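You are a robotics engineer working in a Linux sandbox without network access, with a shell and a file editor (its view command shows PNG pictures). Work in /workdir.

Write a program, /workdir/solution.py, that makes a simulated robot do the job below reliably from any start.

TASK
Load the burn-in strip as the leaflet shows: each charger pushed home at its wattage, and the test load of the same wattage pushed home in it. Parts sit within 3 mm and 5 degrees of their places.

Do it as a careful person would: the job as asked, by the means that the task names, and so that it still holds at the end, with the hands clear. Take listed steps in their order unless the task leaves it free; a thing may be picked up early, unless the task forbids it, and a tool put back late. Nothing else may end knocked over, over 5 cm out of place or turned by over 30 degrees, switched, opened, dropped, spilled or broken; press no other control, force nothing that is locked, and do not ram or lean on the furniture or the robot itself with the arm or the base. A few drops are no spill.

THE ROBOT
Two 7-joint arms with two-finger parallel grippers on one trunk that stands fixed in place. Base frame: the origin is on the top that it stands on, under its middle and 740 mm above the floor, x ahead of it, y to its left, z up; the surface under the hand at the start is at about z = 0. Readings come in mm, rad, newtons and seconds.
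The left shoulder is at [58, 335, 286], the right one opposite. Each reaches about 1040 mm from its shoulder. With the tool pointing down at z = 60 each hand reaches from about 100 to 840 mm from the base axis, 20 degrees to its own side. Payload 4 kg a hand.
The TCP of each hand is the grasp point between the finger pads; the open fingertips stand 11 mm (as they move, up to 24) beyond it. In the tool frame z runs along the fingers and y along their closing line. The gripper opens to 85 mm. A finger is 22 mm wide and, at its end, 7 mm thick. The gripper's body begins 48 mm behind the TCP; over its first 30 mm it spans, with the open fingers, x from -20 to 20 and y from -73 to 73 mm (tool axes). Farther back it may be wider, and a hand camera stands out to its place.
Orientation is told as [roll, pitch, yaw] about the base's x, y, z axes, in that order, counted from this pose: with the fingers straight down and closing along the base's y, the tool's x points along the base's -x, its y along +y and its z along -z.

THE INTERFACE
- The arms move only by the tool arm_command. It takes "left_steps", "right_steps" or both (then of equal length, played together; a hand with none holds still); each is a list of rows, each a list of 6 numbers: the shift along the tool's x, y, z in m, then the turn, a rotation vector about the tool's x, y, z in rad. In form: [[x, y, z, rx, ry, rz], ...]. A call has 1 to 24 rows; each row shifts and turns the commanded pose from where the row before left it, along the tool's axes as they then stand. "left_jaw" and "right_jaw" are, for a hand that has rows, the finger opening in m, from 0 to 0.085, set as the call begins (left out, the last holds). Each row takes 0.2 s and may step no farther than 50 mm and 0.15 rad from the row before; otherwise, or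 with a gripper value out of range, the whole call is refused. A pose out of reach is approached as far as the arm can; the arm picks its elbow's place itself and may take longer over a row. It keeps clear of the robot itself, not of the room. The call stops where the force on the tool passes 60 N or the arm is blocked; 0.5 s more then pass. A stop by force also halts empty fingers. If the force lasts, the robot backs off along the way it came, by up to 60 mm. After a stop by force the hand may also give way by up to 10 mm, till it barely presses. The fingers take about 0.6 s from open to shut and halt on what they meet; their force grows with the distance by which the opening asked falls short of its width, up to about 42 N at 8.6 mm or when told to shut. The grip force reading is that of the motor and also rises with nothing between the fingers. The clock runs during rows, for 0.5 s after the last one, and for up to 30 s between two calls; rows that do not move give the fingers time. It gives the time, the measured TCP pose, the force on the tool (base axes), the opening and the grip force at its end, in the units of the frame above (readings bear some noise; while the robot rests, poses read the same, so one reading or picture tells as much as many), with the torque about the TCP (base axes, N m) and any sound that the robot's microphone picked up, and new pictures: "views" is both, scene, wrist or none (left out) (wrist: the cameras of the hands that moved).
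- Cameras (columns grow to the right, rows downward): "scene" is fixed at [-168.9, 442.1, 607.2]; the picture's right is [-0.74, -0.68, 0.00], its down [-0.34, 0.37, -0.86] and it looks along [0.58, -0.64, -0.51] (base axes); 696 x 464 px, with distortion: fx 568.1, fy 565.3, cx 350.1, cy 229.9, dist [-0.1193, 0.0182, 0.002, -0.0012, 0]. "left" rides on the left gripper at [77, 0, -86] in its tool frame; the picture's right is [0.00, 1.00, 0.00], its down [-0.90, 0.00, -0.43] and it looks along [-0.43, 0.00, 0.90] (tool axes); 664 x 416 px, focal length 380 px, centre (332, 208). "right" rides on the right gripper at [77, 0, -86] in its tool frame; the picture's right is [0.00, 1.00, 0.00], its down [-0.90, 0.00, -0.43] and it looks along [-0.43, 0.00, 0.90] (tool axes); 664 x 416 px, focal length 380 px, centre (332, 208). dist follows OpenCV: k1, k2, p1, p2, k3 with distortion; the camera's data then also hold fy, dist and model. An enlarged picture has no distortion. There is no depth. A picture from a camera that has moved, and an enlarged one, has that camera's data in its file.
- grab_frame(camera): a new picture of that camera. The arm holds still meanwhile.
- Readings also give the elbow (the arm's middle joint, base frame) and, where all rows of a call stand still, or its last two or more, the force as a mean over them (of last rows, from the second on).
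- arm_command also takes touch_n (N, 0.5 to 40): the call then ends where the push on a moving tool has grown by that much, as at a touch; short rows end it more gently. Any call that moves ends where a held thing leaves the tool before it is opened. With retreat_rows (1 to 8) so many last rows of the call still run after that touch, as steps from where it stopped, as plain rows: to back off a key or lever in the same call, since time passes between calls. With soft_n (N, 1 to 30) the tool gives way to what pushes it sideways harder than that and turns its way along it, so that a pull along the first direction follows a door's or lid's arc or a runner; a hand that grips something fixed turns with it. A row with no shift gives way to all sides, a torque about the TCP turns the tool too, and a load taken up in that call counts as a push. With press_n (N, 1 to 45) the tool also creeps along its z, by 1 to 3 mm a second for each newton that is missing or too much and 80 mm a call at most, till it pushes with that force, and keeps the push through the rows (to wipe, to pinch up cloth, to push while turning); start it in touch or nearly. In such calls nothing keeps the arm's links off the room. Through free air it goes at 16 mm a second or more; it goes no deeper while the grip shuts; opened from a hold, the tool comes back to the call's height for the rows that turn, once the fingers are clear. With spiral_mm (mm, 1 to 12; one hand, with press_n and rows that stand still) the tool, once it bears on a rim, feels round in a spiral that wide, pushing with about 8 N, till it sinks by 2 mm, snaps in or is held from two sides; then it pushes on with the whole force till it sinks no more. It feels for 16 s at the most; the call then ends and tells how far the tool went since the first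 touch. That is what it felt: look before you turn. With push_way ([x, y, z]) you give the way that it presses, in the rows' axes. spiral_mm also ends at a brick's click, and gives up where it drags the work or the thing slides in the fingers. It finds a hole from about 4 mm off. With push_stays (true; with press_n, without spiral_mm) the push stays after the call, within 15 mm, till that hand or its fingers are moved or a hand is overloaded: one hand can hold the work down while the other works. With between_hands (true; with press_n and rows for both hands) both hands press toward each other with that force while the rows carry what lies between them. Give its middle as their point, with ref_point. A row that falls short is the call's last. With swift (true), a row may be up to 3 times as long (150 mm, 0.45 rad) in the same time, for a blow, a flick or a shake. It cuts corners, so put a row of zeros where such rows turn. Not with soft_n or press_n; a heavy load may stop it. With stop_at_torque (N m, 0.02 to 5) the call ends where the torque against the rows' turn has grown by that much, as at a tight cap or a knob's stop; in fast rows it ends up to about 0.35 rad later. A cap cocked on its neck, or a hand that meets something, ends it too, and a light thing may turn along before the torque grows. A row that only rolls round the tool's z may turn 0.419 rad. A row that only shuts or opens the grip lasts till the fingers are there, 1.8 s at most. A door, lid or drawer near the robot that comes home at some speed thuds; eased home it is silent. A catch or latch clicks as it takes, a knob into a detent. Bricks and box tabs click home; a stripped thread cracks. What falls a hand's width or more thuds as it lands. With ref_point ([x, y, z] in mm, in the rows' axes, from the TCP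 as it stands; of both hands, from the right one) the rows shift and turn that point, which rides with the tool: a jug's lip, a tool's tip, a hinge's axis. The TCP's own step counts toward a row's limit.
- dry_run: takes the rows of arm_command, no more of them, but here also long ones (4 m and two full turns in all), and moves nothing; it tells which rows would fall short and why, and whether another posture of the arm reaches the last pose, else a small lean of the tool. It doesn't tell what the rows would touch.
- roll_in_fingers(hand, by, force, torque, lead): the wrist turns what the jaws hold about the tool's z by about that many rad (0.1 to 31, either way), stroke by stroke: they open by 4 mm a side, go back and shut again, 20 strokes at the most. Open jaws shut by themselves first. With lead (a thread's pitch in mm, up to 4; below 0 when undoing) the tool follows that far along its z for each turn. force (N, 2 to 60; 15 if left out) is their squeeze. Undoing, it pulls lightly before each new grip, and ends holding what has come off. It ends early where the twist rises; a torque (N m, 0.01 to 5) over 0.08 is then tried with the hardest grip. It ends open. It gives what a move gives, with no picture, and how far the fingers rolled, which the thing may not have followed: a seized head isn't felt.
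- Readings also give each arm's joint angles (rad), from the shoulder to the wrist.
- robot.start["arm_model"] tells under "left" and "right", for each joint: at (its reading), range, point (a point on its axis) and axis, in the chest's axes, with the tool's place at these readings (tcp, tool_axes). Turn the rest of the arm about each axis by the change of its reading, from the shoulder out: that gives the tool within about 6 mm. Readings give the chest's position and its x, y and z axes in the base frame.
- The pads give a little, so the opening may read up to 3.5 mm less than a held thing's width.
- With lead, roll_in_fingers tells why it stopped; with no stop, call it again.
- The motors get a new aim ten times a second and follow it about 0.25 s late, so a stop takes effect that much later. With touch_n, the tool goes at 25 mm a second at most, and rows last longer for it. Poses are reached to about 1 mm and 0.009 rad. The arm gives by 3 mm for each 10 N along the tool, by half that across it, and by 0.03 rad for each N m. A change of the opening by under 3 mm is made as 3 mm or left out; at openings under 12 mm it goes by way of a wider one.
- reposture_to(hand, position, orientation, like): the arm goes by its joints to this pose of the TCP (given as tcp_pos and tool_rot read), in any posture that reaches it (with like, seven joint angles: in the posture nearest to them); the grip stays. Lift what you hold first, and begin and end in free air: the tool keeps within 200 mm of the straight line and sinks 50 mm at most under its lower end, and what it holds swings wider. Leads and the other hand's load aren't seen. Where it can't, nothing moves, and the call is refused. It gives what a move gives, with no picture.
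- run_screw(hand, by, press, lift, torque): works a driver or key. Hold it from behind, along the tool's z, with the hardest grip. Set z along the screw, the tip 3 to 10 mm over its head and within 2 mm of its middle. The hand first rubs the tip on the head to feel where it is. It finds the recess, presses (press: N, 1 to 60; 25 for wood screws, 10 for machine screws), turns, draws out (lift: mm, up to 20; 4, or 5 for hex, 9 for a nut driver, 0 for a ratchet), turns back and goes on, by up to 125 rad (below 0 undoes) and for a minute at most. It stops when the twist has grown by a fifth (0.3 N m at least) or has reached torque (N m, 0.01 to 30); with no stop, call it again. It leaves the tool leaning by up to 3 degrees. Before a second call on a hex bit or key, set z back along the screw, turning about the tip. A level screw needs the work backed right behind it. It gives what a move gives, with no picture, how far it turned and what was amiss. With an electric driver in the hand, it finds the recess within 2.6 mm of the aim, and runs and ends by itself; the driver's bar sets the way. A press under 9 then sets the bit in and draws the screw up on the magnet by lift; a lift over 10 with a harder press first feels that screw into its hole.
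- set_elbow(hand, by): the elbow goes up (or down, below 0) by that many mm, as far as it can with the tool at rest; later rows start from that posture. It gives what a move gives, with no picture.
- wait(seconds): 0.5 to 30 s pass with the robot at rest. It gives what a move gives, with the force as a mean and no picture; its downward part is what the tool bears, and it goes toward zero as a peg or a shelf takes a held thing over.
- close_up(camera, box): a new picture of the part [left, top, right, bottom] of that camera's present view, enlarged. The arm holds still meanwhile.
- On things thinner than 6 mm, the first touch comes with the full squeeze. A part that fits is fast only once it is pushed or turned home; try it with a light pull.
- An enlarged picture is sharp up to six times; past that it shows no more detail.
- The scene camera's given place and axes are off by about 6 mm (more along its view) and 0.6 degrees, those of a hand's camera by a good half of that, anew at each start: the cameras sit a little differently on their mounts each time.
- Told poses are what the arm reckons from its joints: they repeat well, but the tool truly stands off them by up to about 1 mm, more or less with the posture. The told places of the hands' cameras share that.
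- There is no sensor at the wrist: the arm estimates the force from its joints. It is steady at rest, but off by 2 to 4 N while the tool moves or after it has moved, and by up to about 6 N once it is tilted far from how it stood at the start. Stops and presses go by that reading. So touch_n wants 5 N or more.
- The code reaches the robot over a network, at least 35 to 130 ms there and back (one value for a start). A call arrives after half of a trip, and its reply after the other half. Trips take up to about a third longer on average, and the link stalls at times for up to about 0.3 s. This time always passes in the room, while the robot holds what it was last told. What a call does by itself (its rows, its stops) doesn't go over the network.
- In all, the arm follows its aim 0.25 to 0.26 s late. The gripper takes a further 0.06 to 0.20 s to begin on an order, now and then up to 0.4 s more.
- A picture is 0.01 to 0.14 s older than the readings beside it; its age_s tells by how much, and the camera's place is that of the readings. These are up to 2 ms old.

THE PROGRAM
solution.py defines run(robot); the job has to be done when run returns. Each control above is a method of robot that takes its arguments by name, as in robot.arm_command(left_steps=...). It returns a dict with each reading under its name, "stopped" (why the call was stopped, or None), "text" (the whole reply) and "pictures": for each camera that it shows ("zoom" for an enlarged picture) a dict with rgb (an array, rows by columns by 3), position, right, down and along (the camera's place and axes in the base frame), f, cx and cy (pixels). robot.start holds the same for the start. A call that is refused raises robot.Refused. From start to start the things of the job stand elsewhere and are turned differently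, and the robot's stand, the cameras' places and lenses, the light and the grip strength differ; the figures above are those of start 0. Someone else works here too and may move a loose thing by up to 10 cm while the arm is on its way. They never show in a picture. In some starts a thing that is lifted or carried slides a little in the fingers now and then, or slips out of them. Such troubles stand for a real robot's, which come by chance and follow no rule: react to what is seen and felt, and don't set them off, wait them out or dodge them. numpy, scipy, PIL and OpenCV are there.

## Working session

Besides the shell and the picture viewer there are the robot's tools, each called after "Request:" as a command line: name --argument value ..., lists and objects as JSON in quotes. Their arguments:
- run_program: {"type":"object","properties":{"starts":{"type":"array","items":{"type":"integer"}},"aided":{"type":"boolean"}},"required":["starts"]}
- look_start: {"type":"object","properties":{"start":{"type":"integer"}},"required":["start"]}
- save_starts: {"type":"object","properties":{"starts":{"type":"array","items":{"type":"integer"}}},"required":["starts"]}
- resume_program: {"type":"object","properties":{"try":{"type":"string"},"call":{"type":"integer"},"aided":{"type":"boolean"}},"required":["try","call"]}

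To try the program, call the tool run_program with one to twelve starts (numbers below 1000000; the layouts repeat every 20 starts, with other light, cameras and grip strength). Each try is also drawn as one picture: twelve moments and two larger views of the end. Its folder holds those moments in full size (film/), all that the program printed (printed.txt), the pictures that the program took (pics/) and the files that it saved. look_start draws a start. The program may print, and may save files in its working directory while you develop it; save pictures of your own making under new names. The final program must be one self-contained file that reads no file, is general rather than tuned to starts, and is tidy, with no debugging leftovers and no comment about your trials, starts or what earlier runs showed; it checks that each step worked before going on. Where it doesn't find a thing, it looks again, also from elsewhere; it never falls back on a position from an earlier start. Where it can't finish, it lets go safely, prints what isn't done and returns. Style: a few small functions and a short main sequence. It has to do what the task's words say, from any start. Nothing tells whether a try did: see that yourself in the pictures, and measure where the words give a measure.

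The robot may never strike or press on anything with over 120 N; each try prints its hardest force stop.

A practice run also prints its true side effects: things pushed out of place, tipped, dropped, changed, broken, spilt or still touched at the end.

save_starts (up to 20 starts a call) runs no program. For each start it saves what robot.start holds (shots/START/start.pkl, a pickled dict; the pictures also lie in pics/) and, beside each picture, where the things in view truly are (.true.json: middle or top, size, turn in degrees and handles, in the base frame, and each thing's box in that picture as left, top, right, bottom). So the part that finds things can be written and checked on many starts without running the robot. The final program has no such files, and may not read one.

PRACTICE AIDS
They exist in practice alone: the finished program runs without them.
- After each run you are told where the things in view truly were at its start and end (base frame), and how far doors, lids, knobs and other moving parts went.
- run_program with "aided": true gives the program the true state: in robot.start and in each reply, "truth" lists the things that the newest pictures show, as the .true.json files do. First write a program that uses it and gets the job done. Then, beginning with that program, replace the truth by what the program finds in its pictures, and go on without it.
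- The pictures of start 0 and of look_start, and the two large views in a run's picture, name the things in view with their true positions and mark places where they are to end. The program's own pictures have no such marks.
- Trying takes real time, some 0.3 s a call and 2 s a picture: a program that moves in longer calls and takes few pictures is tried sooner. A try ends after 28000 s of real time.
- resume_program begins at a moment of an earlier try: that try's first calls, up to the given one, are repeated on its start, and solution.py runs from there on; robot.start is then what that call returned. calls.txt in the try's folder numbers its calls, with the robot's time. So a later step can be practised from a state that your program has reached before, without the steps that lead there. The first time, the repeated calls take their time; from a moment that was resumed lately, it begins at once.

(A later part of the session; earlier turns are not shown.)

```bash
cd /workdir; cat > ov.py <<'E'
import json,pickle,glob,cv2,numpy as np
for s in range(20):
    th={}
    for f in glob.glob(f'shots/{s}/pics/*.true.json'):
        for t in json.load(open(f))['things']: th[t['name']]=t
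    d=pickle.load(open(f'shots/{s}/start.pkl','rb'))
    print('==',s,d['left_tcp_pos'],d['right_tcp_pos'],d['left_tool_rot'],d['right_tool_rot'],d['chest position'],'cam',d['pictures']['scene']['position'],d['pictures']['scene']['f'],d['pictures']['right']['f'],d['pictures']['right']['rgb'].shape, 'dist' in d['pictures']['right'])
    for n,t in sorted(th.items(),key=lambda kv:-kv[1]['centre'][1]):
        print('    ',n,t['centre'],t.get('size'),t.get('yaw'))
for k in range(4):
    ims=[]
    for s in range(5*k,5*k+5):
        d=pickle.load(open(f'shots/{s}/start.pkl','rb'))
        ims.append(np.hstack([cv2.resize(d['pictures'][c]['rgb'],(600,390)) for c in ['scene','left','right']]))
    cv2.imwrite(f'pics/m{k}.png',np.vstack(ims)[...,::-1])
E
python3 ov.py
```

```text
== 0 [430.2, 163.1, 325.5] [473.3, -268.1, 270.6] [0.0, 0.0, 0.002] [0.001, -0.002, 0.0] [0.0, 0.0, 285.9] cam [-168.9  442.1  607.2] 568.1 379.6 (416, 664, 3) False
     blue t-shirt [306.0, 453.0, 44.0] None None
     black charger [262.0, 125.0, 44.0] [30.0, 32.0, 58.0] -90.0
     green charger [262.0, 65.0, 44.0] [30.0, 32.0, 58.0] -90.0
     pink charger [262.0, 5.0, 44.0] [30.0, 32.0, 58.0] -90.0
     white charger [262.0, -55.0, 44.0] [30.0, 32.0, 58.0] -90.0
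     blue charger [262.0, -115.0, 44.0] [30.0, 32.0, 58.0] -90.0
     burn-in strip [388.0, -150.0, 33.0] [320.0, 80.0, 42.0] -90.0
     burn-in pallet [330.0, -150.0, 16.0] [620.0, 230.0, 31.0] -90.0
     silver test load [262.0, -198.0, 41.0] [24.0, 15.0, 51.0] -90.0
     burn-in leaflet [588.0, -238.0, 133.0] [420.0, 193.0, 265.0] -93.0
     gold test load [262.0, -254.0, 41.0] [24.0, 15.0, 51.0] -90.0
     orange test load [262.0, -310.0, 41.0] [24.0, 15.0, 51.0] -90.0
     purple test load [262.0, -366.0, 41.0] [24.0, 15.0, 51.0] -90.0
     red test load [262.0, -422.0, 41.0] [24.0, 15.0, 51.0] -90.0
     parts bin [625.0, -600.0, 63.0] [150.0, 235.0, 125.0] -90.0
== 1 [456.1, 59.2, 374.8] [458.2, -292.5, 325.6] [0.0, 0.0, 0.0] [0.0, 0.0, 0.0] [0.1, -0.1, 285.9] cam [-1290.1 -2323.2   716.4] 568.1 379.6 (416, 664, 3) False
     black charger [262.0, 75.0, 44.0] [30.0, 32.0, 58.0] -90.0
     burn-in leaflet [599.0, -154.0, 133.0] [420.0, 193.0, 265.0] -94.0
     blue charger [262.0, -165.0, 44.0] [30.0, 32.0, 58.0] -90.0
     burn-in strip [388.0, -200.0, 33.0] [320.0, 80.0, 42.0] -90.0
     burn-in pallet [330.0, -200.0, 16.0] [620.0, 230.0, 31.0] -90.0
     silver test load [262.0, -248.0, 41.0] [24.0, 15.0, 51.0] -90.0
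     gold test load [262.0, -304.0, 41.0] [24.0, 15.0, 51.0] -90.0
     orange test load [262.0, -360.0, 41.0] [24.0, 15.0, 51.0] -90.0
     purple test load [262.0, -416.0, 41.0] [24.0, 15.0, 51.0] -90.0
     red test load [262.0, -472.0, 41.0] [24.0, 15.0, 51.0] -90.0
== 2 [447.8, 107.6, 315.3] [468.5, -275.5, 339.0] [0.002, -0.003, 0.0] [0.0, -0.002, 0.0] [0.0, 0.0, 285.6] cam [-69.3 404.4 717. ] 529.6 379.6 (416, 664, 3) False
     black charger [262.0, 125.0, 44.0] [30.0, 32.0, 58.0] -90.0
     green charger [262.0, 65.0, 44.0] [30.0, 32.0, 58.0] -90.0
     pink charger [262.0, 5.0, 44.0] [30.0, 32.0, 58.0] -90.0
     white charger [262.0, -55.0, 44.0] [30.0, 32.0, 58.0] -90.0
     blue charger [262.0, -115.0, 44.0] [30.0, 32.0, 58.0] -90.0
     burn-in leaflet [592.0, -131.0, 133.0] [420.0, 193.0, 265.0] -90.0
     burn-in strip [388.0, -150.0, 33.0] [320.0, 80.0, 42.0] -90.0
     burn-in pallet [330.0, -150.0, 16.0] [620.0, 230.0, 31.0] -90.0
     silver test load [262.0, -198.0, 41.0] [24.0, 15.0, 51.0] -90.0
     gold test load [262.0, -254.0, 41.0] [24.0, 15.0, 51.0] -90.0
     orange test load [262.0, -310.0, 41.0] [24.0, 15.0, 51.0] -90.0
     purple test load [262.0, -366.0, 41.0] [24.0, 15.0, 51.0] -90.0
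     red test load [262.0, -422.0, 41.0] [24.0, 15.0, 51.0] -90.0
== 3 [446.8, 108.9, 305.9] [400.6, -225.5, 361.0] [0.0, 0.0, 0.0] [0.0, -0.002, -0.002] [-0.1, 0.1, 285.5] cam [ 23.3 340.6 845. ] 481.8 379.6 (416, 664, 3) False
     black charger [262.0, 125.0, 44.0] [30.0, 32.0, 58.0] -90.0
     green charger [262.0, 65.0, 44.0] [30.0, 32.0, 58.0] -90.0
     pink charger [262.0, 5.0, 44.0] [30.0, 32.0, 58.0] -90.0
     white charger [262.0, -55.0, 44.0] [30.0, 32.0, 58.0] -90.0
     blue charger [262.0, -115.0, 44.0] [30.0, 32.0, 58.0] -90.0
     burn-in strip [388.0, -150.0, 33.0] [320.0, 80.0, 42.0] -90.0
     burn-in pallet [330.0, -150.0, 16.0] [620.0, 230.0, 31.0] -90.0
     burn-in leaflet [583.0, -158.0, 133.0] [420.0, 193.0, 265.0] -95.0
     silver test load [262.0, -198.0, 41.0] [24.0, 15.0, 51.0] -90.0
     gold test load [262.0, -254.0, 41.0] [24.0, 15.0, 51.0] -90.0
     orange test load [262.0, -310.0, 41.0] [24.0, 15.0, 51.0] -90.0
     purple test load [262.0, -366.0, 41.0] [24.0, 15.0, 51.0] -90.0
     red test load [262.0, -422.0, 41.0] [24.0, 15.0, 51.0] -90.0
== 4 [468.3, 451.6, 285.5] [367.5, -80.4, 323.9] [0.0, 0.0, 0.0] [0.0, 0.0, 0.002] [0.0, -0.0, 285.7] cam [ -11.5  178.8 1057.3] 532.7 379.6 (416, 664, 3) False
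     blue t-shirt [306.0, 553.0, 44.0] None None
     black charger [262.0, 225.0, 44.0] [30.0, 32.0, 58.0] -90.0
     green charger [262.0, 165.0, 44.0] [30.0, 32.0, 58.0] -90.0
     pink charger [262.0, 105.0, 44.0] [30.0, 32.0, 58.0] -90.0
     white charger [262.0, 45.0, 44.0] [30.0, 32.0, 58.0] -90.0
     blue charger [262.0, -15.0, 44.0] [30.0, 32.0, 58.0] -90.0
     burn-in strip [388.0, -50.0, 33.0] [320.0, 80.0, 42.0] -90.0
     burn-in pallet [330.0, -50.0, 16.0] [620.0, 230.0, 31.0] -90.0
     silver test load [262.0, -98.0, 41.0] [24.0, 15.0, 51.0] -90.0
     burn-in leaflet [603.0, -126.0, 133.0] [420.0, 193.0, 265.0] -91.0
     gold test load [262.0, -154.0, 41.0] [24.0, 15.0, 51.0] -90.0
     orange test load [262.0, -210.0, 41.0] [24.0, 15.0, 51.0] -90.0
     purple test load [262.0, -266.0, 41.0] [24.0, 15.0, 51.0] -90.0
     red test load [262.0, -322.0, 41.0] [24.0, 15.0, 51.0] -90.0
== 5 [385.4, 250.4, 313.5] [441.2, -131.8, 303.8] [0.0, -0.001, 0.0] [-0.002, -0.004, 0.002] [-0.1, -0.1, 285.8] cam [ 61.1 432.8 844.8] 566.9 379.6 (416, 664, 3) False
     blue t-shirt [256.0, 503.0, 44.0] None None
     black charger [212.0, 175.0, 44.0] [30.0, 32.0, 58.0] -90.0
     green charger [212.0, 115.0, 44.0] [30.0, 32.0, 58.0] -90.0
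     pink charger [212.0, 55.0, 44.0] [30.0, 32.0, 58.0] -90.0
     white charger [212.0, -5.0, 44.0] [30.0, 32.0, 58.0] -90.0
     burn-in leaflet [560.0, -53.0, 133.0] [420.0, 193.0, 265.0] -90.0
     blue charger [212.0, -65.0, 44.0] [30.0, 32.0, 58.0] -90.0
     burn-in strip [338.0, -100.0, 33.0] [320.0, 80.0, 42.0] -90.0
     burn-in pallet [280.0, -100.0, 16.0] [620.0, 230.0, 31.0] -90.0
     silver test load [212.0, -148.0, 41.0] [24.0, 15.0, 51.0] -90.0
     gold test load [212.0, -204.0, 41.0] [24.0, 15.0, 51.0] -90.0
     orange test load [212.0, -260.0, 41.0] [24.0, 15.0, 51.0] -90.0
     purple test load [212.0, -316.0, 41.0] [24.0, 15.0, 51.0] -90.0
     red test load [212.0, -372.0, 41.0] [24.0, 15.0, 51.0] -90.0
== 6 [459.7, -1.8, 375.2] [423.9, -468.1, 330.8] [-0.002, -0.002, 0.0] [0.0, 0.0, 0.0] [0.0, 0.2, 285.7] cam [-87.1 341.1 716.1] 513.1 379.6 (416, 664, 3) False
     black charger [212.0, 25.0, 44.0] [30.0, 32.0, 58.0] -90.0
     green charger [212.0, -35.0, 44.0] [30.0, 32.0, 58.0] -90.0
     pink charger [212.0, -95.0, 44.0] [30.0, 32.0, 58.0] -90.0
     white charger [212.0, -155.0, 44.0] [30.0, 32.0, 58.0] -90.0
     burn-in leaflet [517.0, -195.0, 133.0] [420.0, 193.0, 265.0] -90.0
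     blue charger [212.0, -215.0, 44.0] [30.0, 32.0, 58.0] -90.0
     burn-in strip [338.0, -250.0, 33.0] [320.0, 80.0, 42.0] -90.0
     burn-in pallet [280.0, -250.0, 16.0] [620.0, 230.0, 31.0] -90.0
     silver test load [212.0, -298.0, 41.0] [24.0, 15.0, 51.0] -90.0
     gold test load [212.0, -354.0, 41.0] [24.0, 15.0, 51.0] -90.0
     orange test load [212.0, -410.0, 41.0] [24.0, 15.0, 51.0] -90.0
     purple test load [212.0, -466.0, 41.0] [24.0, 15.0, 51.0] -90.0
     red test load [212.0, -522.0, 41.0] [24.0, 15.0, 51.0] -90.0
     parts bin [575.0, -700.0, 63.0] [150.0, 235.0, 125.0] -90.0
== 7 [445.8, 113.7, 270.0] [464.8, -281.9, 340.8] [0.002, 0.0, 0.0] [0.0, -0.002, 0.0] [-0.1, 0.0, 285.9] cam [-119.3  440.7  610. ] 562.4 379.6 (416, 664, 3) False
     blue t-shirt [306.0, 453.0, 44.0] None None
     black charger [262.0, 125.0, 44.0] [30.0, 32.0, 58.0] -90.0
     green charger [262.0, 65.0, 44.0] [30.0, 32.0, 58.0] -90.0
     pink charger [262.0, 5.0, 44.0] [30.0, 32.0, 58.0] -90.0
     white charger [262.0, -55.0, 44.0] [30.0, 32.0, 58.0] -90.0
     burn-in leaflet [589.0, -110.0, 133.0] [420.0, 193.0, 265.0] -86.0
     blue charger [262.0, -115.0, 44.0] [30.0, 32.0, 58.0] -90.0
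     burn-in strip [388.0, -150.0, 33.0] [320.0, 80.0, 42.0] -90.0
     burn-in pallet [330.0, -150.0, 16.0] [620.0, 230.0, 31.0] -90.0
     silver test load [262.0, -198.0, 41.0] [24.0, 15.0, 51.0] -90.0
     gold test load [262.0, -254.0, 41.0] [24.0, 15.0, 51.0] -90.0
     orange test load [262.0, -310.0, 41.0] [24.0, 15.0, 51.0] -90.0
     purple test load [262.0, -366.0, 41.0] [24.0, 15.0, 51.0] -90.0
     red test load [262.0, -422.0, 41.0] [24.0, 15.0, 51.0] -90.0
== 8 [496.8, 394.4, 359.3] [375.1, -29.3, 294.7] [0.0, -0.002, 0.0] [0.0, 0.0, 0.0] [-0.0, 0.1, 286.0] cam [ -28.9  154.2 1062.8] 496.5 379.6 (416, 664, 3) False
     blue t-shirt [307.0, 553.0, 44.0] None None
     black charger [262.0, 225.0, 44.0] [30.0, 32.0, 58.0] -90.0
     green charger [262.0, 165.0, 44.0] [30.0, 32.0, 58.0] -90.0
     pink charger [262.0, 105.0, 44.0] [30.0, 32.0, 58.0] -90.0
     white charger [262.0, 45.0, 44.0] [30.0, 32.0, 58.0] -90.0
     blue charger [262.0, -15.0, 44.0] [30.0, 32.0, 58.0] -90.0
     burn-in strip [388.0, -50.0, 33.0] [320.0, 80.0, 42.0] -90.0
     burn-in pallet [330.0, -50.0, 16.0] [620.0, 230.0, 31.0] -90.0
     silver test load [262.0, -98.0, 41.0] [24.0, 15.0, 51.0] -90.0
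     burn-in leaflet [590.0, -111.0, 133.0] [420.0, 193.0, 265.0] -93.0
     gold test load [262.0, -154.0, 41.0] [24.0, 15.0, 51.0] -90.0
     orange test load [262.0, -210.0, 41.0] [24.0, 15.0, 51.0] -90.0
     purple test load [262.0, -266.0, 41.0] [24.0, 15.0, 51.0] -90.0
     red test load [262.0, -322.0, 41.0] [24.0, 15.0, 51.0] -90.0
== 9 [429.4, 164.7, 290.1] [418.9, -189.9, 352.6] [-0.002, -0.002, 0.0] [0.002, -0.002, 0.002] [-0.2, -0.1, 285.9] cam [-125.8  335.6  725.4] 550.7 379.6 (416, 664, 3) False
     blue t-shirt [306.0, 453.0, 44.0] None None
     black charger [262.0, 125.0, 44.0] [30.0, 32.0, 58.0] -90.0
     green charger [262.0, 65.0, 44.0] [30.0, 32.0, 58.0] -90.0
     pink charger [262.0, 5.0, 44.0] [30.0, 32.0, 58.0] -90.0
     white charger [262.0, -55.0, 44.0] [30.0, 32.0, 58.0] -90.0
     burn-in leaflet [613.0, -101.0, 133.0] [420.0, 193.0, 265.0] -85.0
     blue charger [262.0, -115.0, 44.0] [30.0, 32.0, 58.0] -90.0
     burn-in strip [388.0, -150.0, 33.0] [320.0, 80.0, 42.0] -90.0
     burn-in pallet [330.0, -150.0, 16.0] [620.0, 230.0, 31.0] -90.0
     silver test load [262.0, -198.0, 41.0] [24.0, 15.0, 51.0] -90.0
     gold test load [262.0, -254.0, 41.0] [24.0, 15.0, 51.0] -90.0
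     orange test load [262.0, -310.0, 41.0] [24.0, 15.0, 51.0] -90.0
     purple test load [262.0, -366.0, 41.0] [24.0, 15.0, 51.0] -90.0
     red test load [262.0, -422.0, 41.0] [24.0, 15.0, 51.0] -90.0
== 10 [421.4, 183.5, 330.2] [409.4, -208.1, 342.4] [0.0, 0.0, 0.002] [0.002, -0.002, 0.002] [0.1, -0.1, 285.7] cam [ 31.9 314.7 861.2] 504.2 379.6 (416, 664, 3) False
     blue t-shirt [306.0, 453.0, 44.0] None None
     black charger [262.0, 125.0, 44.0] [30.0, 32.0, 58.0] -90.0
     green charger [262.0, 65.0, 44.0] [30.0, 32.0, 58.0] -90.0
     pink charger [262.0, 5.0, 44.0] [30.0, 32.0, 58.0] -90.0
     white charger [262.0, -55.0, 44.0] [30.0, 32.0, 58.0] -90.0
     blue charger [262.0, -115.0, 44.0] [30.0, 32.0, 58.0] -90.0
     burn-in strip [388.0, -150.0, 33.0] [320.0, 80.0, 42.0] -90.0
     burn-in pallet [330.0, -150.0, 16.0] [620.0, 230.0, 31.0] -90.0
     silver test load [262.0, -198.0, 41.0] [24.0, 15.0, 51.0] -90.0
     burn-in leaflet [605.0, -212.0, 133.0] [420.0, 193.0, 265.0] -92.0
     gold test load [262.0, -254.0, 41.0] [24.0, 15.0, 51.0] -90.0
     orange test load [262.0, -310.0, 41.0] [24.0, 15.0, 51.0] -90.0
     purple test load [262.0, -366.0, 41.0] [24.0, 15.0, 51.0] -90.0
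     red test load [262.0, -422.0, 41.0] [24.0, 15.0, 51.0] -90.0
== 11 [457.7, 46.4, 374.9] [473.9, -411.8, 335.5] [0.0, 0.0, 0.0] [0.0, -0.002, 0.0] [0.1, -0.1, 285.9] cam [-150.4  420.3  639.9] 538.6 379.6 (416, 664, 3) False
     black charger [212.0, 75.0, 44.0] [30.0, 32.0, 58.0] -90.0
     green charger [212.0, 15.0, 44.0] [30.0, 32.0, 58.0] -90.0
     pink charger [212.0, -45.0, 44.0] [30.0, 32.0, 58.0] -90.0
     white charger [212.0, -105.0, 44.0] [30.0, 32.0, 58.0] -90.0
     blue charger [212.0, -165.0, 44.0] [30.0, 32.0, 58.0] -90.0
     burn-in strip [338.0, -200.0, 33.0] [320.0, 80.0, 42.0] -90.0
     burn-in pallet [280.0, -200.0, 16.0] [620.0, 230.0, 31.0] -90.0
     burn-in leaflet [530.0, -219.0, 133.0] [420.0, 193.0, 265.0] -94.0
     silver test load [212.0, -248.0, 41.0] [24.0, 15.0, 51.0] -90.0
     gold test load [212.0, -304.0, 41.0] [24.0, 15.0, 51.0] -90.0
     orange test load [212.0, -360.0, 41.0] [24.0, 15.0, 51.0] -90.0
     purple test load [212.0, -416.0, 41.0] [24.0, 15.0, 51.0] -90.0
     red test load [212.0, -472.0, 41.0] [24.0, 15.0, 51.0] -90.0
     parts bin [575.0, -650.0, 63.0] [150.0, 235.0, 125.0] -90.0
== 12 [506.7, 431.6, 289.7] [375.1, -34.5, 336.9] [0.0, -0.002, 0.0] [0.0, -0.002, -0.002] [-0.0, -0.2, 285.7] cam [-83.9   1.9 811.4] 326.9 379.6 (416, 664, 3) False
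     blue t-shirt [307.0, 553.0, 44.0] None None
     black charger [262.0, 225.0, 44.0] [30.0, 32.0, 58.0] -90.0
     green charger [262.0, 165.0, 44.0] [30.0, 32.0, 58.0] -90.0
     pink charger [262.0, 105.0, 44.0] [30.0, 32.0, 58.0] -90.0
     white charger [262.0, 45.0, 44.0] [30.0, 32.0, 58.0] -90.0
     blue charger [262.0, -15.0, 44.0] [30.0, 32.0, 58.0] -90.0
     burn-in strip [388.0, -50.0, 33.0] [320.0, 80.0, 42.0] -90.0
     burn-in pallet [330.0, -50.0, 16.0] [620.0, 230.0, 31.0] -90.0
     burn-in leaflet [618.0, -76.0, 133.0] [420.0, 193.0, 265.0] -94.0
     silver test load [262.0, -98.0, 41.0] [24.0, 15.0, 51.0] -90.0
     gold test load [262.0, -154.0, 41.0] [24.0, 15.0, 51.0] -90.0
     orange test load [262.0, -210.0, 41.0] [24.0, 15.0, 51.0] -90.0
     purple test load [262.0, -266.0, 41.0] [24.0, 15.0, 51.0] -90.0
     red test load [262.0, -322.0, 41.0] [24.0, 15.0, 51.0] -90.0
== 13 [535.7, 93.3, 268.7] [500.7, -447.8, 343.5] [0.0, -0.002, 0.003] [-0.002, -0.002, 0.0] [-0.0, 0.2, 285.9] cam [-43.2 428.9 696.3] 508.2 379.6 (416, 664, 3) False
     blue t-shirt [307.0, 403.0, 44.0] None None
     black charger [262.0, 75.0, 44.0] [30.0, 32.0, 58.0] -90.0
     green charger [262.0, 15.0, 44.0] [30.0, 32.0, 58.0] -90.0
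     pink charger [262.0, -45.0, 44.0] [30.0, 32.0, 58.0] -90.0
     white charger [262.0, -105.0, 44.0] [30.0, 32.0, 58.0] -90.0
     blue charger [262.0, -165.0, 44.0] [30.0, 32.0, 58.0] -90.0
     burn-in leaflet [596.0, -180.0, 133.0] [420.0, 193.0, 265.0] -98.0
     burn-in strip [388.0, -200.0, 33.0] [320.0, 80.0, 42.0] -90.0
     burn-in pallet [330.0, -200.0, 16.0] [620.0, 230.0, 31.0] -90.0
     silver test load [262.0, -248.0, 41.0] [24.0, 15.0, 51.0] -90.0
     gold test load [262.0, -304.0, 41.0] [24.0, 15.0, 51.0] -90.0
     orange test load [262.0, -360.0, 41.0] [24.0, 15.0, 51.0] -90.0
     purple test load [262.0, -416.0, 41.0] [24.0, 15.0, 51.0] -90.0
     red test load [262.0, -472.0, 41.0] [24.0, 15.0, 51.0] -90.0
     parts bin [625.0, -650.0, 63.0] [150.0, 235.0, 125.0] -90.0
== 14 [531.6, 240.1, 269.7] [498.4, -215.7, 303.4] [0.0, 0.0, 0.0] [0.0, 0.0, 0.002] [0.0, 0.1, 285.7] cam [-194.   478.6  676.2] 568.1 379.6 (416, 664, 3) False
     blue t-shirt [306.0, 453.0, 44.0] None None
     black charger [262.0, 125.0, 44.0] [30.0, 32.0, 58.0] -90.0
     green charger [262.0, 65.0, 44.0] [30.0, 32.0, 58.0] -90.0
     pink charger [262.0, 5.0, 44.0] [30.0, 32.0, 58.0] -90.0
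     white charger [262.0, -55.0, 44.0] [30.0, 32.0, 58.0] -90.0
     blue charger [262.0, -115.0, 44.0] [30.0, 32.0, 58.0] -90.0
     burn-in strip [388.0, -150.0, 33.0] [320.0, 80.0, 42.0] -90.0
     burn-in pallet [330.0, -150.0, 16.0] [620.0, 230.0, 31.0] -90.0
     burn-in leaflet [565.0, -155.0, 133.0] [420.0, 193.0, 265.0] -89.0
     silver test load [262.0, -198.0, 41.0] [24.0, 15.0, 51.0] -90.0
     gold test load [262.0, -254.0, 41.0] [24.0, 15.0, 51.0] -90.0
     orange test load [262.0, -310.0, 41.0] [24.0, 15.0, 51.0] -90.0
     purple test load [262.0, -366.0, 41.0] [24.0, 15.0, 51.0] -90.0
     red test load [262.0, -422.0, 41.0] [24.0, 15.0, 51.0] -90.0
== 15 [446.6, 109.6, 295.9] [405.0, -217.9, 362.9] [0.0, 0.0, 0.0] [0.002, 0.0, -0.002] [-0.1, 0.1, 285.7] cam [ 78.4 327.  854.7] 518.8 379.6 (416, 664, 3) False
     blue t-shirt [306.0, 453.0, 44.0] None None
     black charger [262.0, 125.0, 44.0] [30.0, 32.0, 58.0] -90.0
     green charger [262.0, 65.0, 44.0] [30.0, 32.0, 58.0] -90.0
     pink charger [262.0, 5.0, 44.0] [30.0, 32.0, 58.0] -90.0
     white charger [262.0, -55.0, 44.0] [30.0, 32.0, 58.0] -90.0
     blue charger [262.0, -115.0, 44.0] [30.0, 32.0, 58.0] -90.0
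     burn-in strip [388.0, -150.0, 33.0] [320.0, 80.0, 42.0] -90.0
     burn-in pallet [330.0, -150.0, 16.0] [620.0, 230.0, 31.0] -90.0
     silver test load [262.0, -198.0, 41.0] [24.0, 15.0, 51.0] -90.0
     burn-in leaflet [593.0, -219.0, 133.0] [420.0, 193.0, 265.0] -91.0
     gold test load [262.0, -254.0, 41.0] [24.0, 15.0, 51.0] -90.0
     orange test load [262.0, -310.0, 41.0] [24.0, 15.0, 51.0] -90.0
     purple test load [262.0, -366.0, 41.0] [24.0, 15.0, 51.0] -90.0
     red test load [262.0, -422.0, 41.0] [24.0, 15.0, 51.0] -90.0
== 16 [420.5, 185.7, 366.9] [427.7, -169.3, 290.2] [0.0, 0.0, 0.0] [0.0, -0.002, 0.0] [-0.0, -0.1, 285.9] cam [-64.1 365.7 815.7] 553.8 379.6 (416, 664, 3) False
     blue t-shirt [307.0, 453.0, 44.0] None None
     black charger [262.0, 125.0, 44.0] [30.0, 32.0, 58.0] -90.0
     green charger [262.0, 65.0, 44.0] [30.0, 32.0, 58.0] -90.0
     pink charger [262.0, 5.0, 44.0] [30.0, 32.0, 58.0] -90.0
     white charger [262.0, -55.0, 44.0] [30.0, 32.0, 58.0] -90.0
     burn-in leaflet [567.0, -97.0, 133.0] [420.0, 193.0, 265.0] -90.0
     blue charger [262.0, -115.0, 44.0] [30.0, 32.0, 58.0] -90.0
     burn-in strip [388.0, -150.0, 33.0] [320.0, 80.0, 42.0] -90.0
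     burn-in pallet [330.0, -150.0, 16.0] [620.0, 230.0, 31.0] -90.0
     silver test load [262.0, -198.0, 41.0] [24.0, 15.0, 51.0] -90.0
     gold test load [262.0, -254.0, 41.0] [24.0, 15.0, 51.0] -90.0
     orange test load [262.0, -310.0, 41.0] [24.0, 15.0, 51.0] -90.0
     purple test load [262.0, -366.0, 41.0] [24.0, 15.0, 51.0] -90.0
     red test load [262.0, -422.0, 41.0] [24.0, 15.0, 51.0] -90.0
== 17 [368.7, 75.6, 338.8] [454.9, -418.7, 343.3] [-0.002, 0.0, 0.003] [-0.002, 0.0, 0.0] [0.1, -0.2, 285.8] cam [-177.   186.9  780.8] 497.5 379.6 (416, 664, 3) False
     blue t-shirt [307.0, 403.0, 44.0] None None
     black charger [262.0, 75.0, 44.0] [30.0, 32.0, 58.0] -90.0
     green charger [262.0, 15.0, 44.0] [30.0, 32.0, 58.0] -90.0
     pink charger [262.0, -45.0, 44.0] [30.0, 32.0, 58.0] -90.0
     white charger [262.0, -105.0, 44.0] [30.0, 32.0, 58.0] -90.0
     blue charger [262.0, -165.0, 44.0] [30.0, 32.0, 58.0] -90.0
     burn-in strip [388.0, -200.0, 33.0] [320.0, 80.0, 42.0] -90.0
     burn-in pallet [330.0, -200.0, 16.0] [620.0, 230.0, 31.0] -90.0
     silver test load [262.0, -248.0, 41.0] [24.0, 15.0, 51.0] -90.0
     burn-in leaflet [595.0, -253.0, 133.0] [420.0, 193.0, 265.0] -83.0
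     gold test load [262.0, -304.0, 41.0] [24.0, 15.0, 51.0] -90.0
     orange test load [262.0, -360.0, 41.0] [24.0, 15.0, 51.0] -90.0
     purple test load [262.0, -416.0, 41.0] [24.0, 15.0, 51.0] -90.0
     red test load [262.0, -472.0, 41.0] [24.0, 15.0, 51.0] -90.0
     parts bin [625.0, -650.0, 63.0] [150.0, 235.0, 125.0] -90.0
== 18 [447.5, 107.2, 314.9] [473.3, -267.8, 341.9] [0.0, 0.0, 0.002] [0.0, -0.002, 0.0] [-0.1, 0.1, 285.8] cam [ 44.1 392.3 770. ] 507.2 379.6 (416, 664, 3) False
     black charger [262.0, 125.0, 44.0] [30.0, 32.0, 58.0] -90.0
     green charger [262.0, 65.0, 44.0] [30.0, 32.0, 58.0] -90.0
     pink charger [262.0, 5.0, 44.0] [30.0, 32.0, 58.0] -90.0
     white charger [262.0, -55.0, 44.0] [30.0, 32.0, 58.0] -90.0
     blue charger [262.0, -115.0, 44.0] [30.0, 32.0, 58.0] -90.0
     burn-in leaflet [591.0, -121.0, 133.0] [420.0, 193.0, 265.0] -86.0
     burn-in strip [388.0, -150.0, 33.0] [320.0, 80.0, 42.0] -90.0
     burn-in pallet [330.0, -150.0, 16.0] [620.0, 230.0, 31.0] -90.0
     silver test load [262.0, -198.0, 41.0] [24.0, 15.0, 51.0] -90.0
     gold test load [262.0, -254.0, 41.0] [24.0, 15.0, 51.0] -90.0
     orange test load [262.0, -310.0, 41.0] [24.0, 15.0, 51.0] -90.0
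     purple test load [262.0, -366.0, 41.0] [24.0, 15.0, 51.0] -90.0
     red test load [262.0, -422.0, 41.0] [24.0, 15.0, 51.0] -90.0
== 19 [510.7, 487.7, 269.2] [450.3, -94.1, 285.3] [0.0, 0.0, 0.0] [0.0, 0.0, 0.0] [0.0, -0.1, 285.8] cam [-100.2  -19.5  798.2] 392.4 379.6 (416, 664, 3) False
     blue t-shirt [306.0, 553.0, 44.0] None None
     black charger [262.0, 225.0, 44.0] [30.0, 32.0, 58.0] -90.0
     green charger [262.0, 165.0, 44.0] [30.0, 32.0, 58.0] -90.0
     pink charger [262.0, 105.0, 44.0] [30.0, 32.0, 58.0] -90.0
     white charger [262.0, 45.0, 44.0] [30.0, 32.0, 58.0] -90.0
     blue charger [262.0, -15.0, 44.0] [30.0, 32.0, 58.0] -90.0
     burn-in leaflet [616.0, -25.0, 133.0] [420.0, 193.0, 265.0] -91.0
     burn-in strip [388.0, -50.0, 33.0] [320.0, 80.0, 42.0] -90.0
     burn-in pallet [330.0, -50.0, 16.0] [620.0, 230.0, 31.0] -90.0
     silver test load [262.0, -98.0, 41.0] [24.0, 15.0, 51.0] -90.0
     gold test load [262.0, -154.0, 41.0] [24.0, 15.0, 51.0] -90.0
     orange test load [262.0, -210.0, 41.0] [24.0, 15.0, 51.0] -90.0
     purple test load [262.0, -266.0, 41.0] [24.0, 15.0, 51.0] -90.0
     red test load [262.0, -322.0, 41.0] [24.0, 15.0, 51.0] -90.0
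```

View /workdir/pics/m0.png

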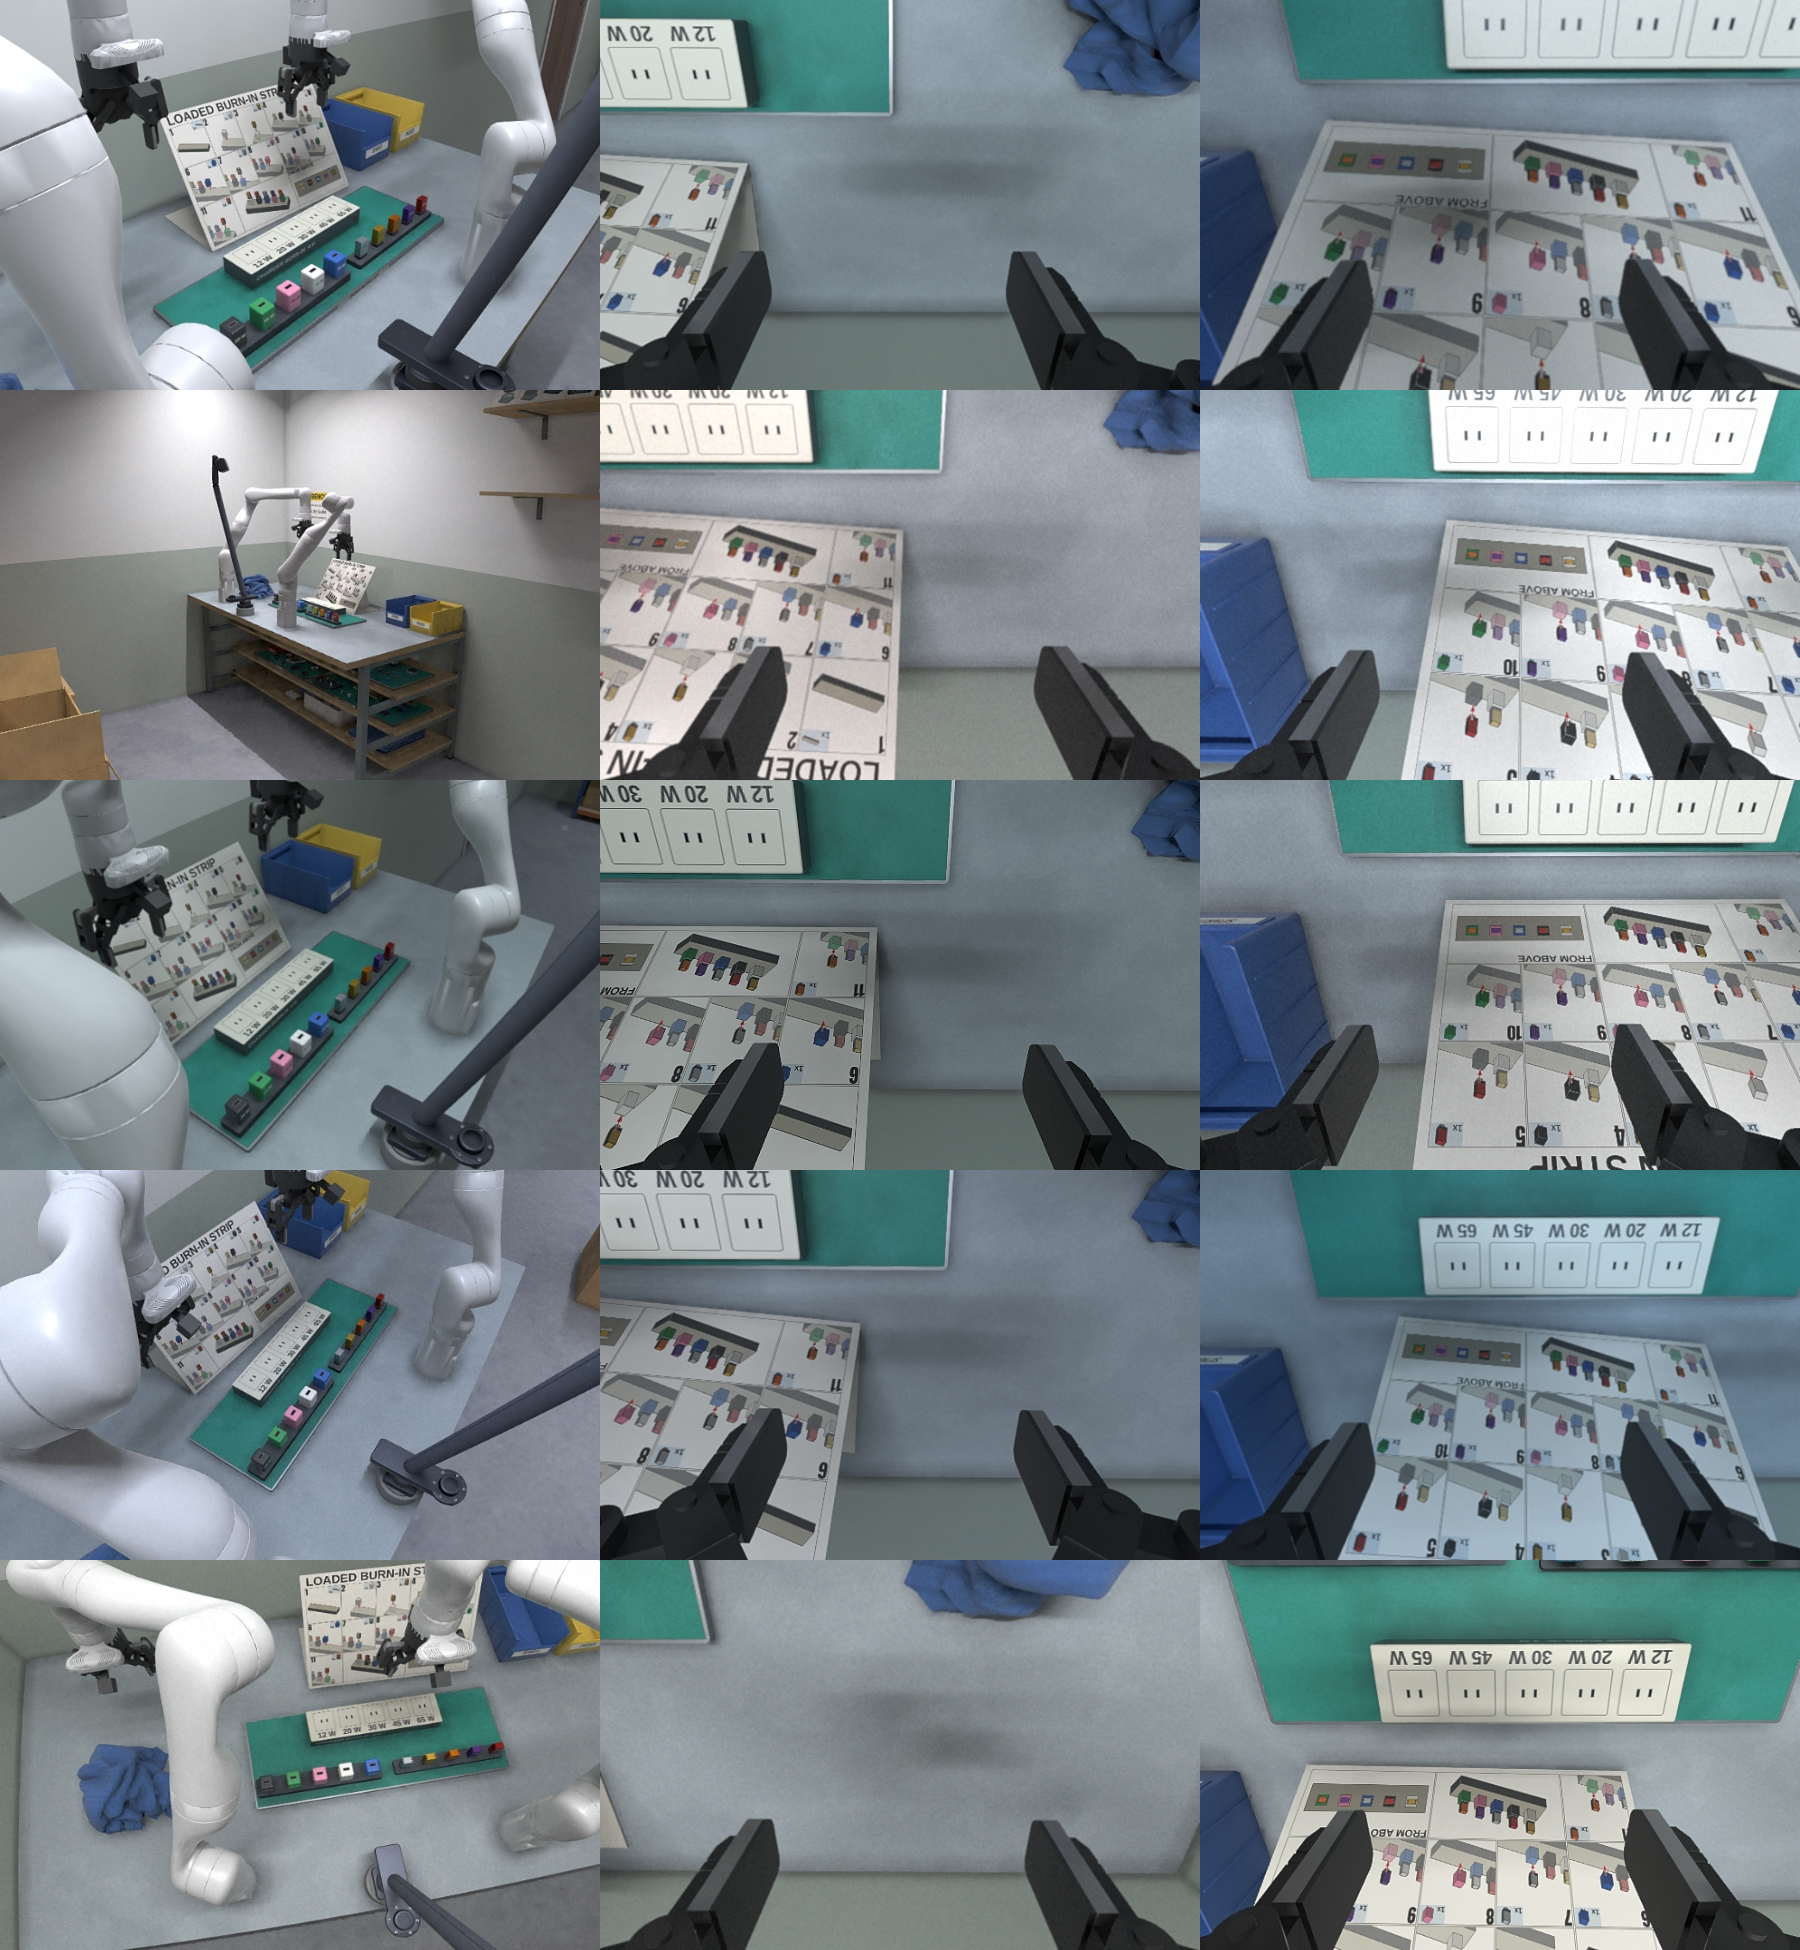

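View /workdir/pics/m1.png

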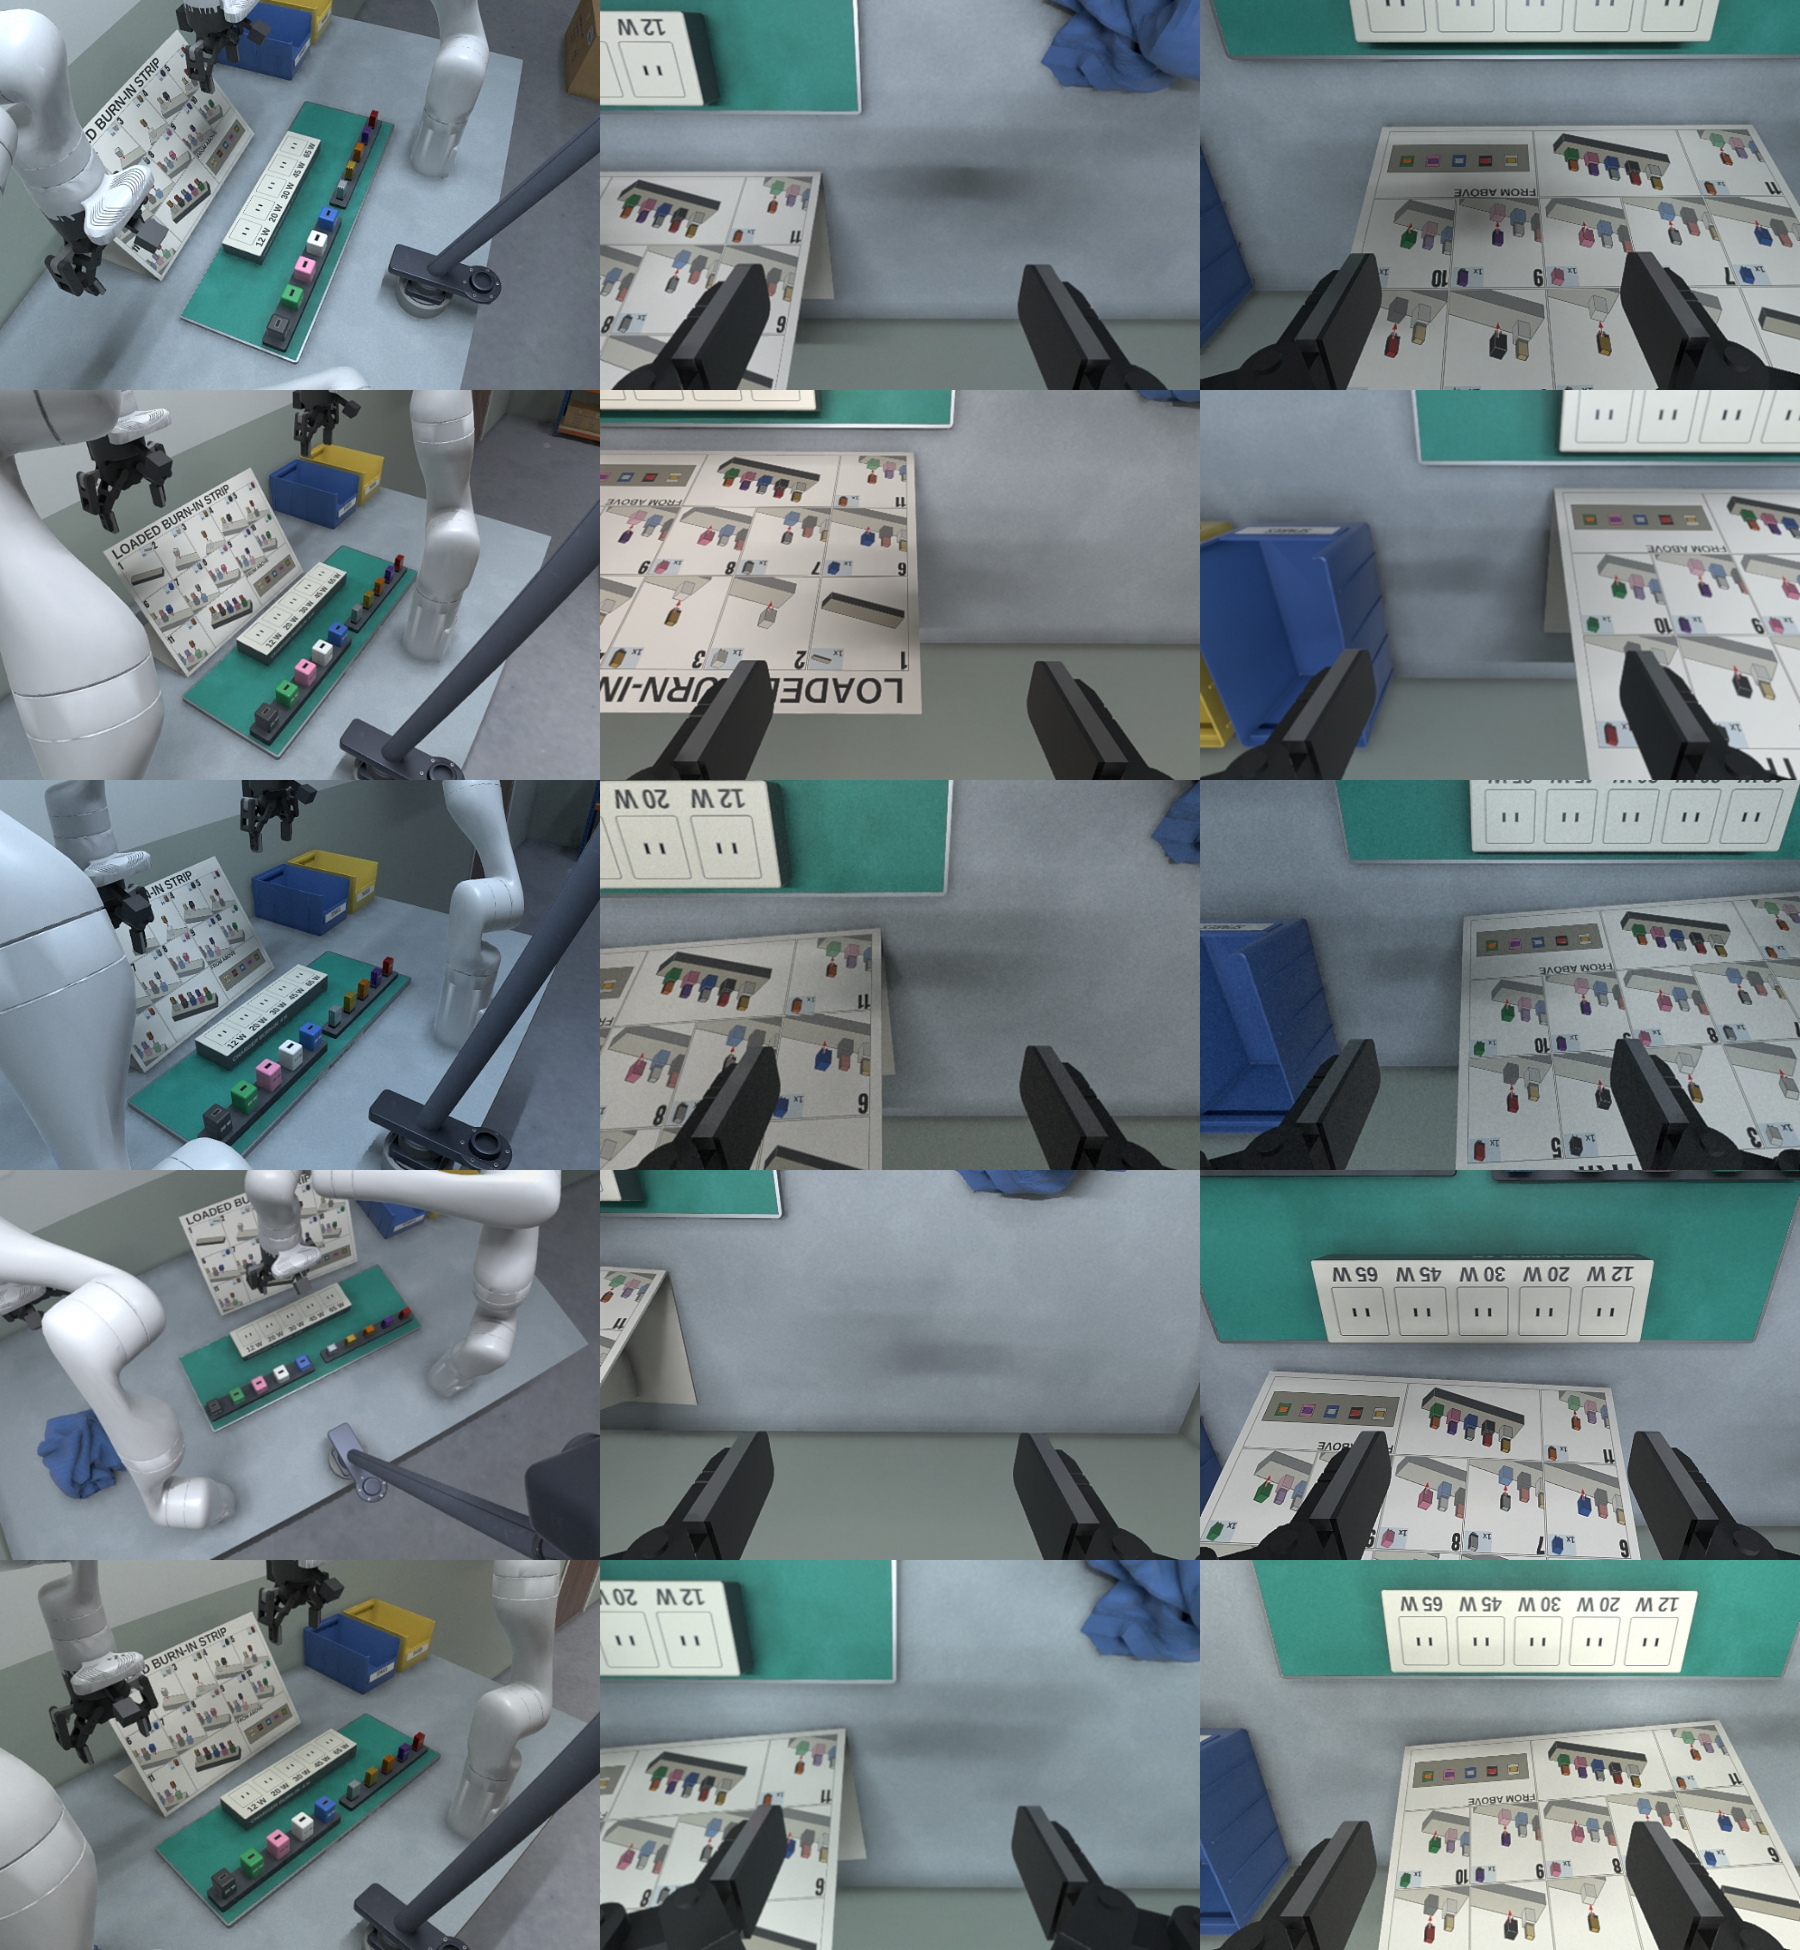

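```bash
cd /workdir; cat > lib0.py <<'E'
import numpy as np
from scipy.spatial.transform import Rotation as Rot
DOWN=np.diag([-1.,1,-1])
def rotm(rpy): return Rot.from_euler('xyz',rpy).as_matrix()@DOWN
class Hand:
    def __init__(s,robot,side):
        s.r=robot;s.side=side;s.last=robot.start
    @property
    def pos(s): return np.array(s.last[s.side+'_tcp_pos'],float)
    @property
    def rot(s): return rotm(s.last[s.side+'_tool_rot'])
    def rows(s,p,rpy,step=45,n=None):
        p0,R0=s.pos,s.rot;R1=rotm(rpy);p=np.array(p,float)
        rv=Rot.from_matrix(R0.T@R1).as_rotvec()
        n=n or max(1,int(np.ceil(max(np.linalg.norm(p-p0)/step,np.linalg.norm(rv)/0.14))))
        out=[]
        for i in range(n):
            R=R0@Rot.from_rotvec(rv*i/n).as_matrix()
            out.append([*(R.T@(p-p0)/n/1000),*(rv/n)])
        return [[float(v) for v in r] for r in out]
    def go(s,p,rpy=(0,0,0),jaw=None,step=45,**kw):
        rows=s.rows(p,rpy,step)
        while rows:
            a={s.side+'_steps':rows[:24]};rows=rows[24:]
            if jaw is not None:a[s.side+'_jaw']=jaw/1000
            s.last=s.r.arm_command(**a,**kw)
            if s.last['stopped']:break
        l=s.last
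        print(s.side,'go',np.round(p,1),np.round(rpy,2),'->',s.pos,l[s.side+'_tool_rot'],'F',l[s.side+'_ft_force'],'open',l[s.side+'_opening'],l['stopped'],'t',l['clock'],l[s.side+'_joint angles'])
        return l
E
cat lib0.py > solution.py; cat >> solution.py <<'E'
def run(robot):
    L=Hand(robot,'left');R=Hand(robot,'right')
    L.go([400,380,330])
    R.go([440,-238,330],[0,-0.5,0])
    print(R.last['text'])
    robot.grab_frame(camera='right')
    robot.close_up(camera='right',box=[130,0,534,253])
    R.go([330,-238,250],[0,-0.6,0])
    robot.grab_frame(camera='right')
    for b in ([100,60,350,216],[320,60,570,216],[100,200,350,356],[320,200,570,356]):
        robot.close_up(camera='right',box=b)
    R.go([262,-310,150],[0,0,0])
    robot.grab_frame(camera='right')
    for b in ([0,100,332,308],[166,100,498,308],[332,100,664,308]):
        robot.close_up(camera='right',box=b)
    R.go([262,5,160],[0,0,0])
    robot.grab_frame(camera='right')
    for b in ([0,100,332,308],[166,100,498,308],[332,100,664,308]):
        robot.close_up(camera='right',box=b)
    R.go([388,-150,130],[0,0,0])
    robot.grab_frame(camera='right')
    r=robot.close_up(camera='right',box=[232,130,432,255])
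    print(r['text']); print({k:v for k,v in r['pictures']['zoom'].items() if k!='rgb'}, r['pictures']['zoom']['rgb'].shape)
    print(r.keys())
E
```

```text
(no output)
```

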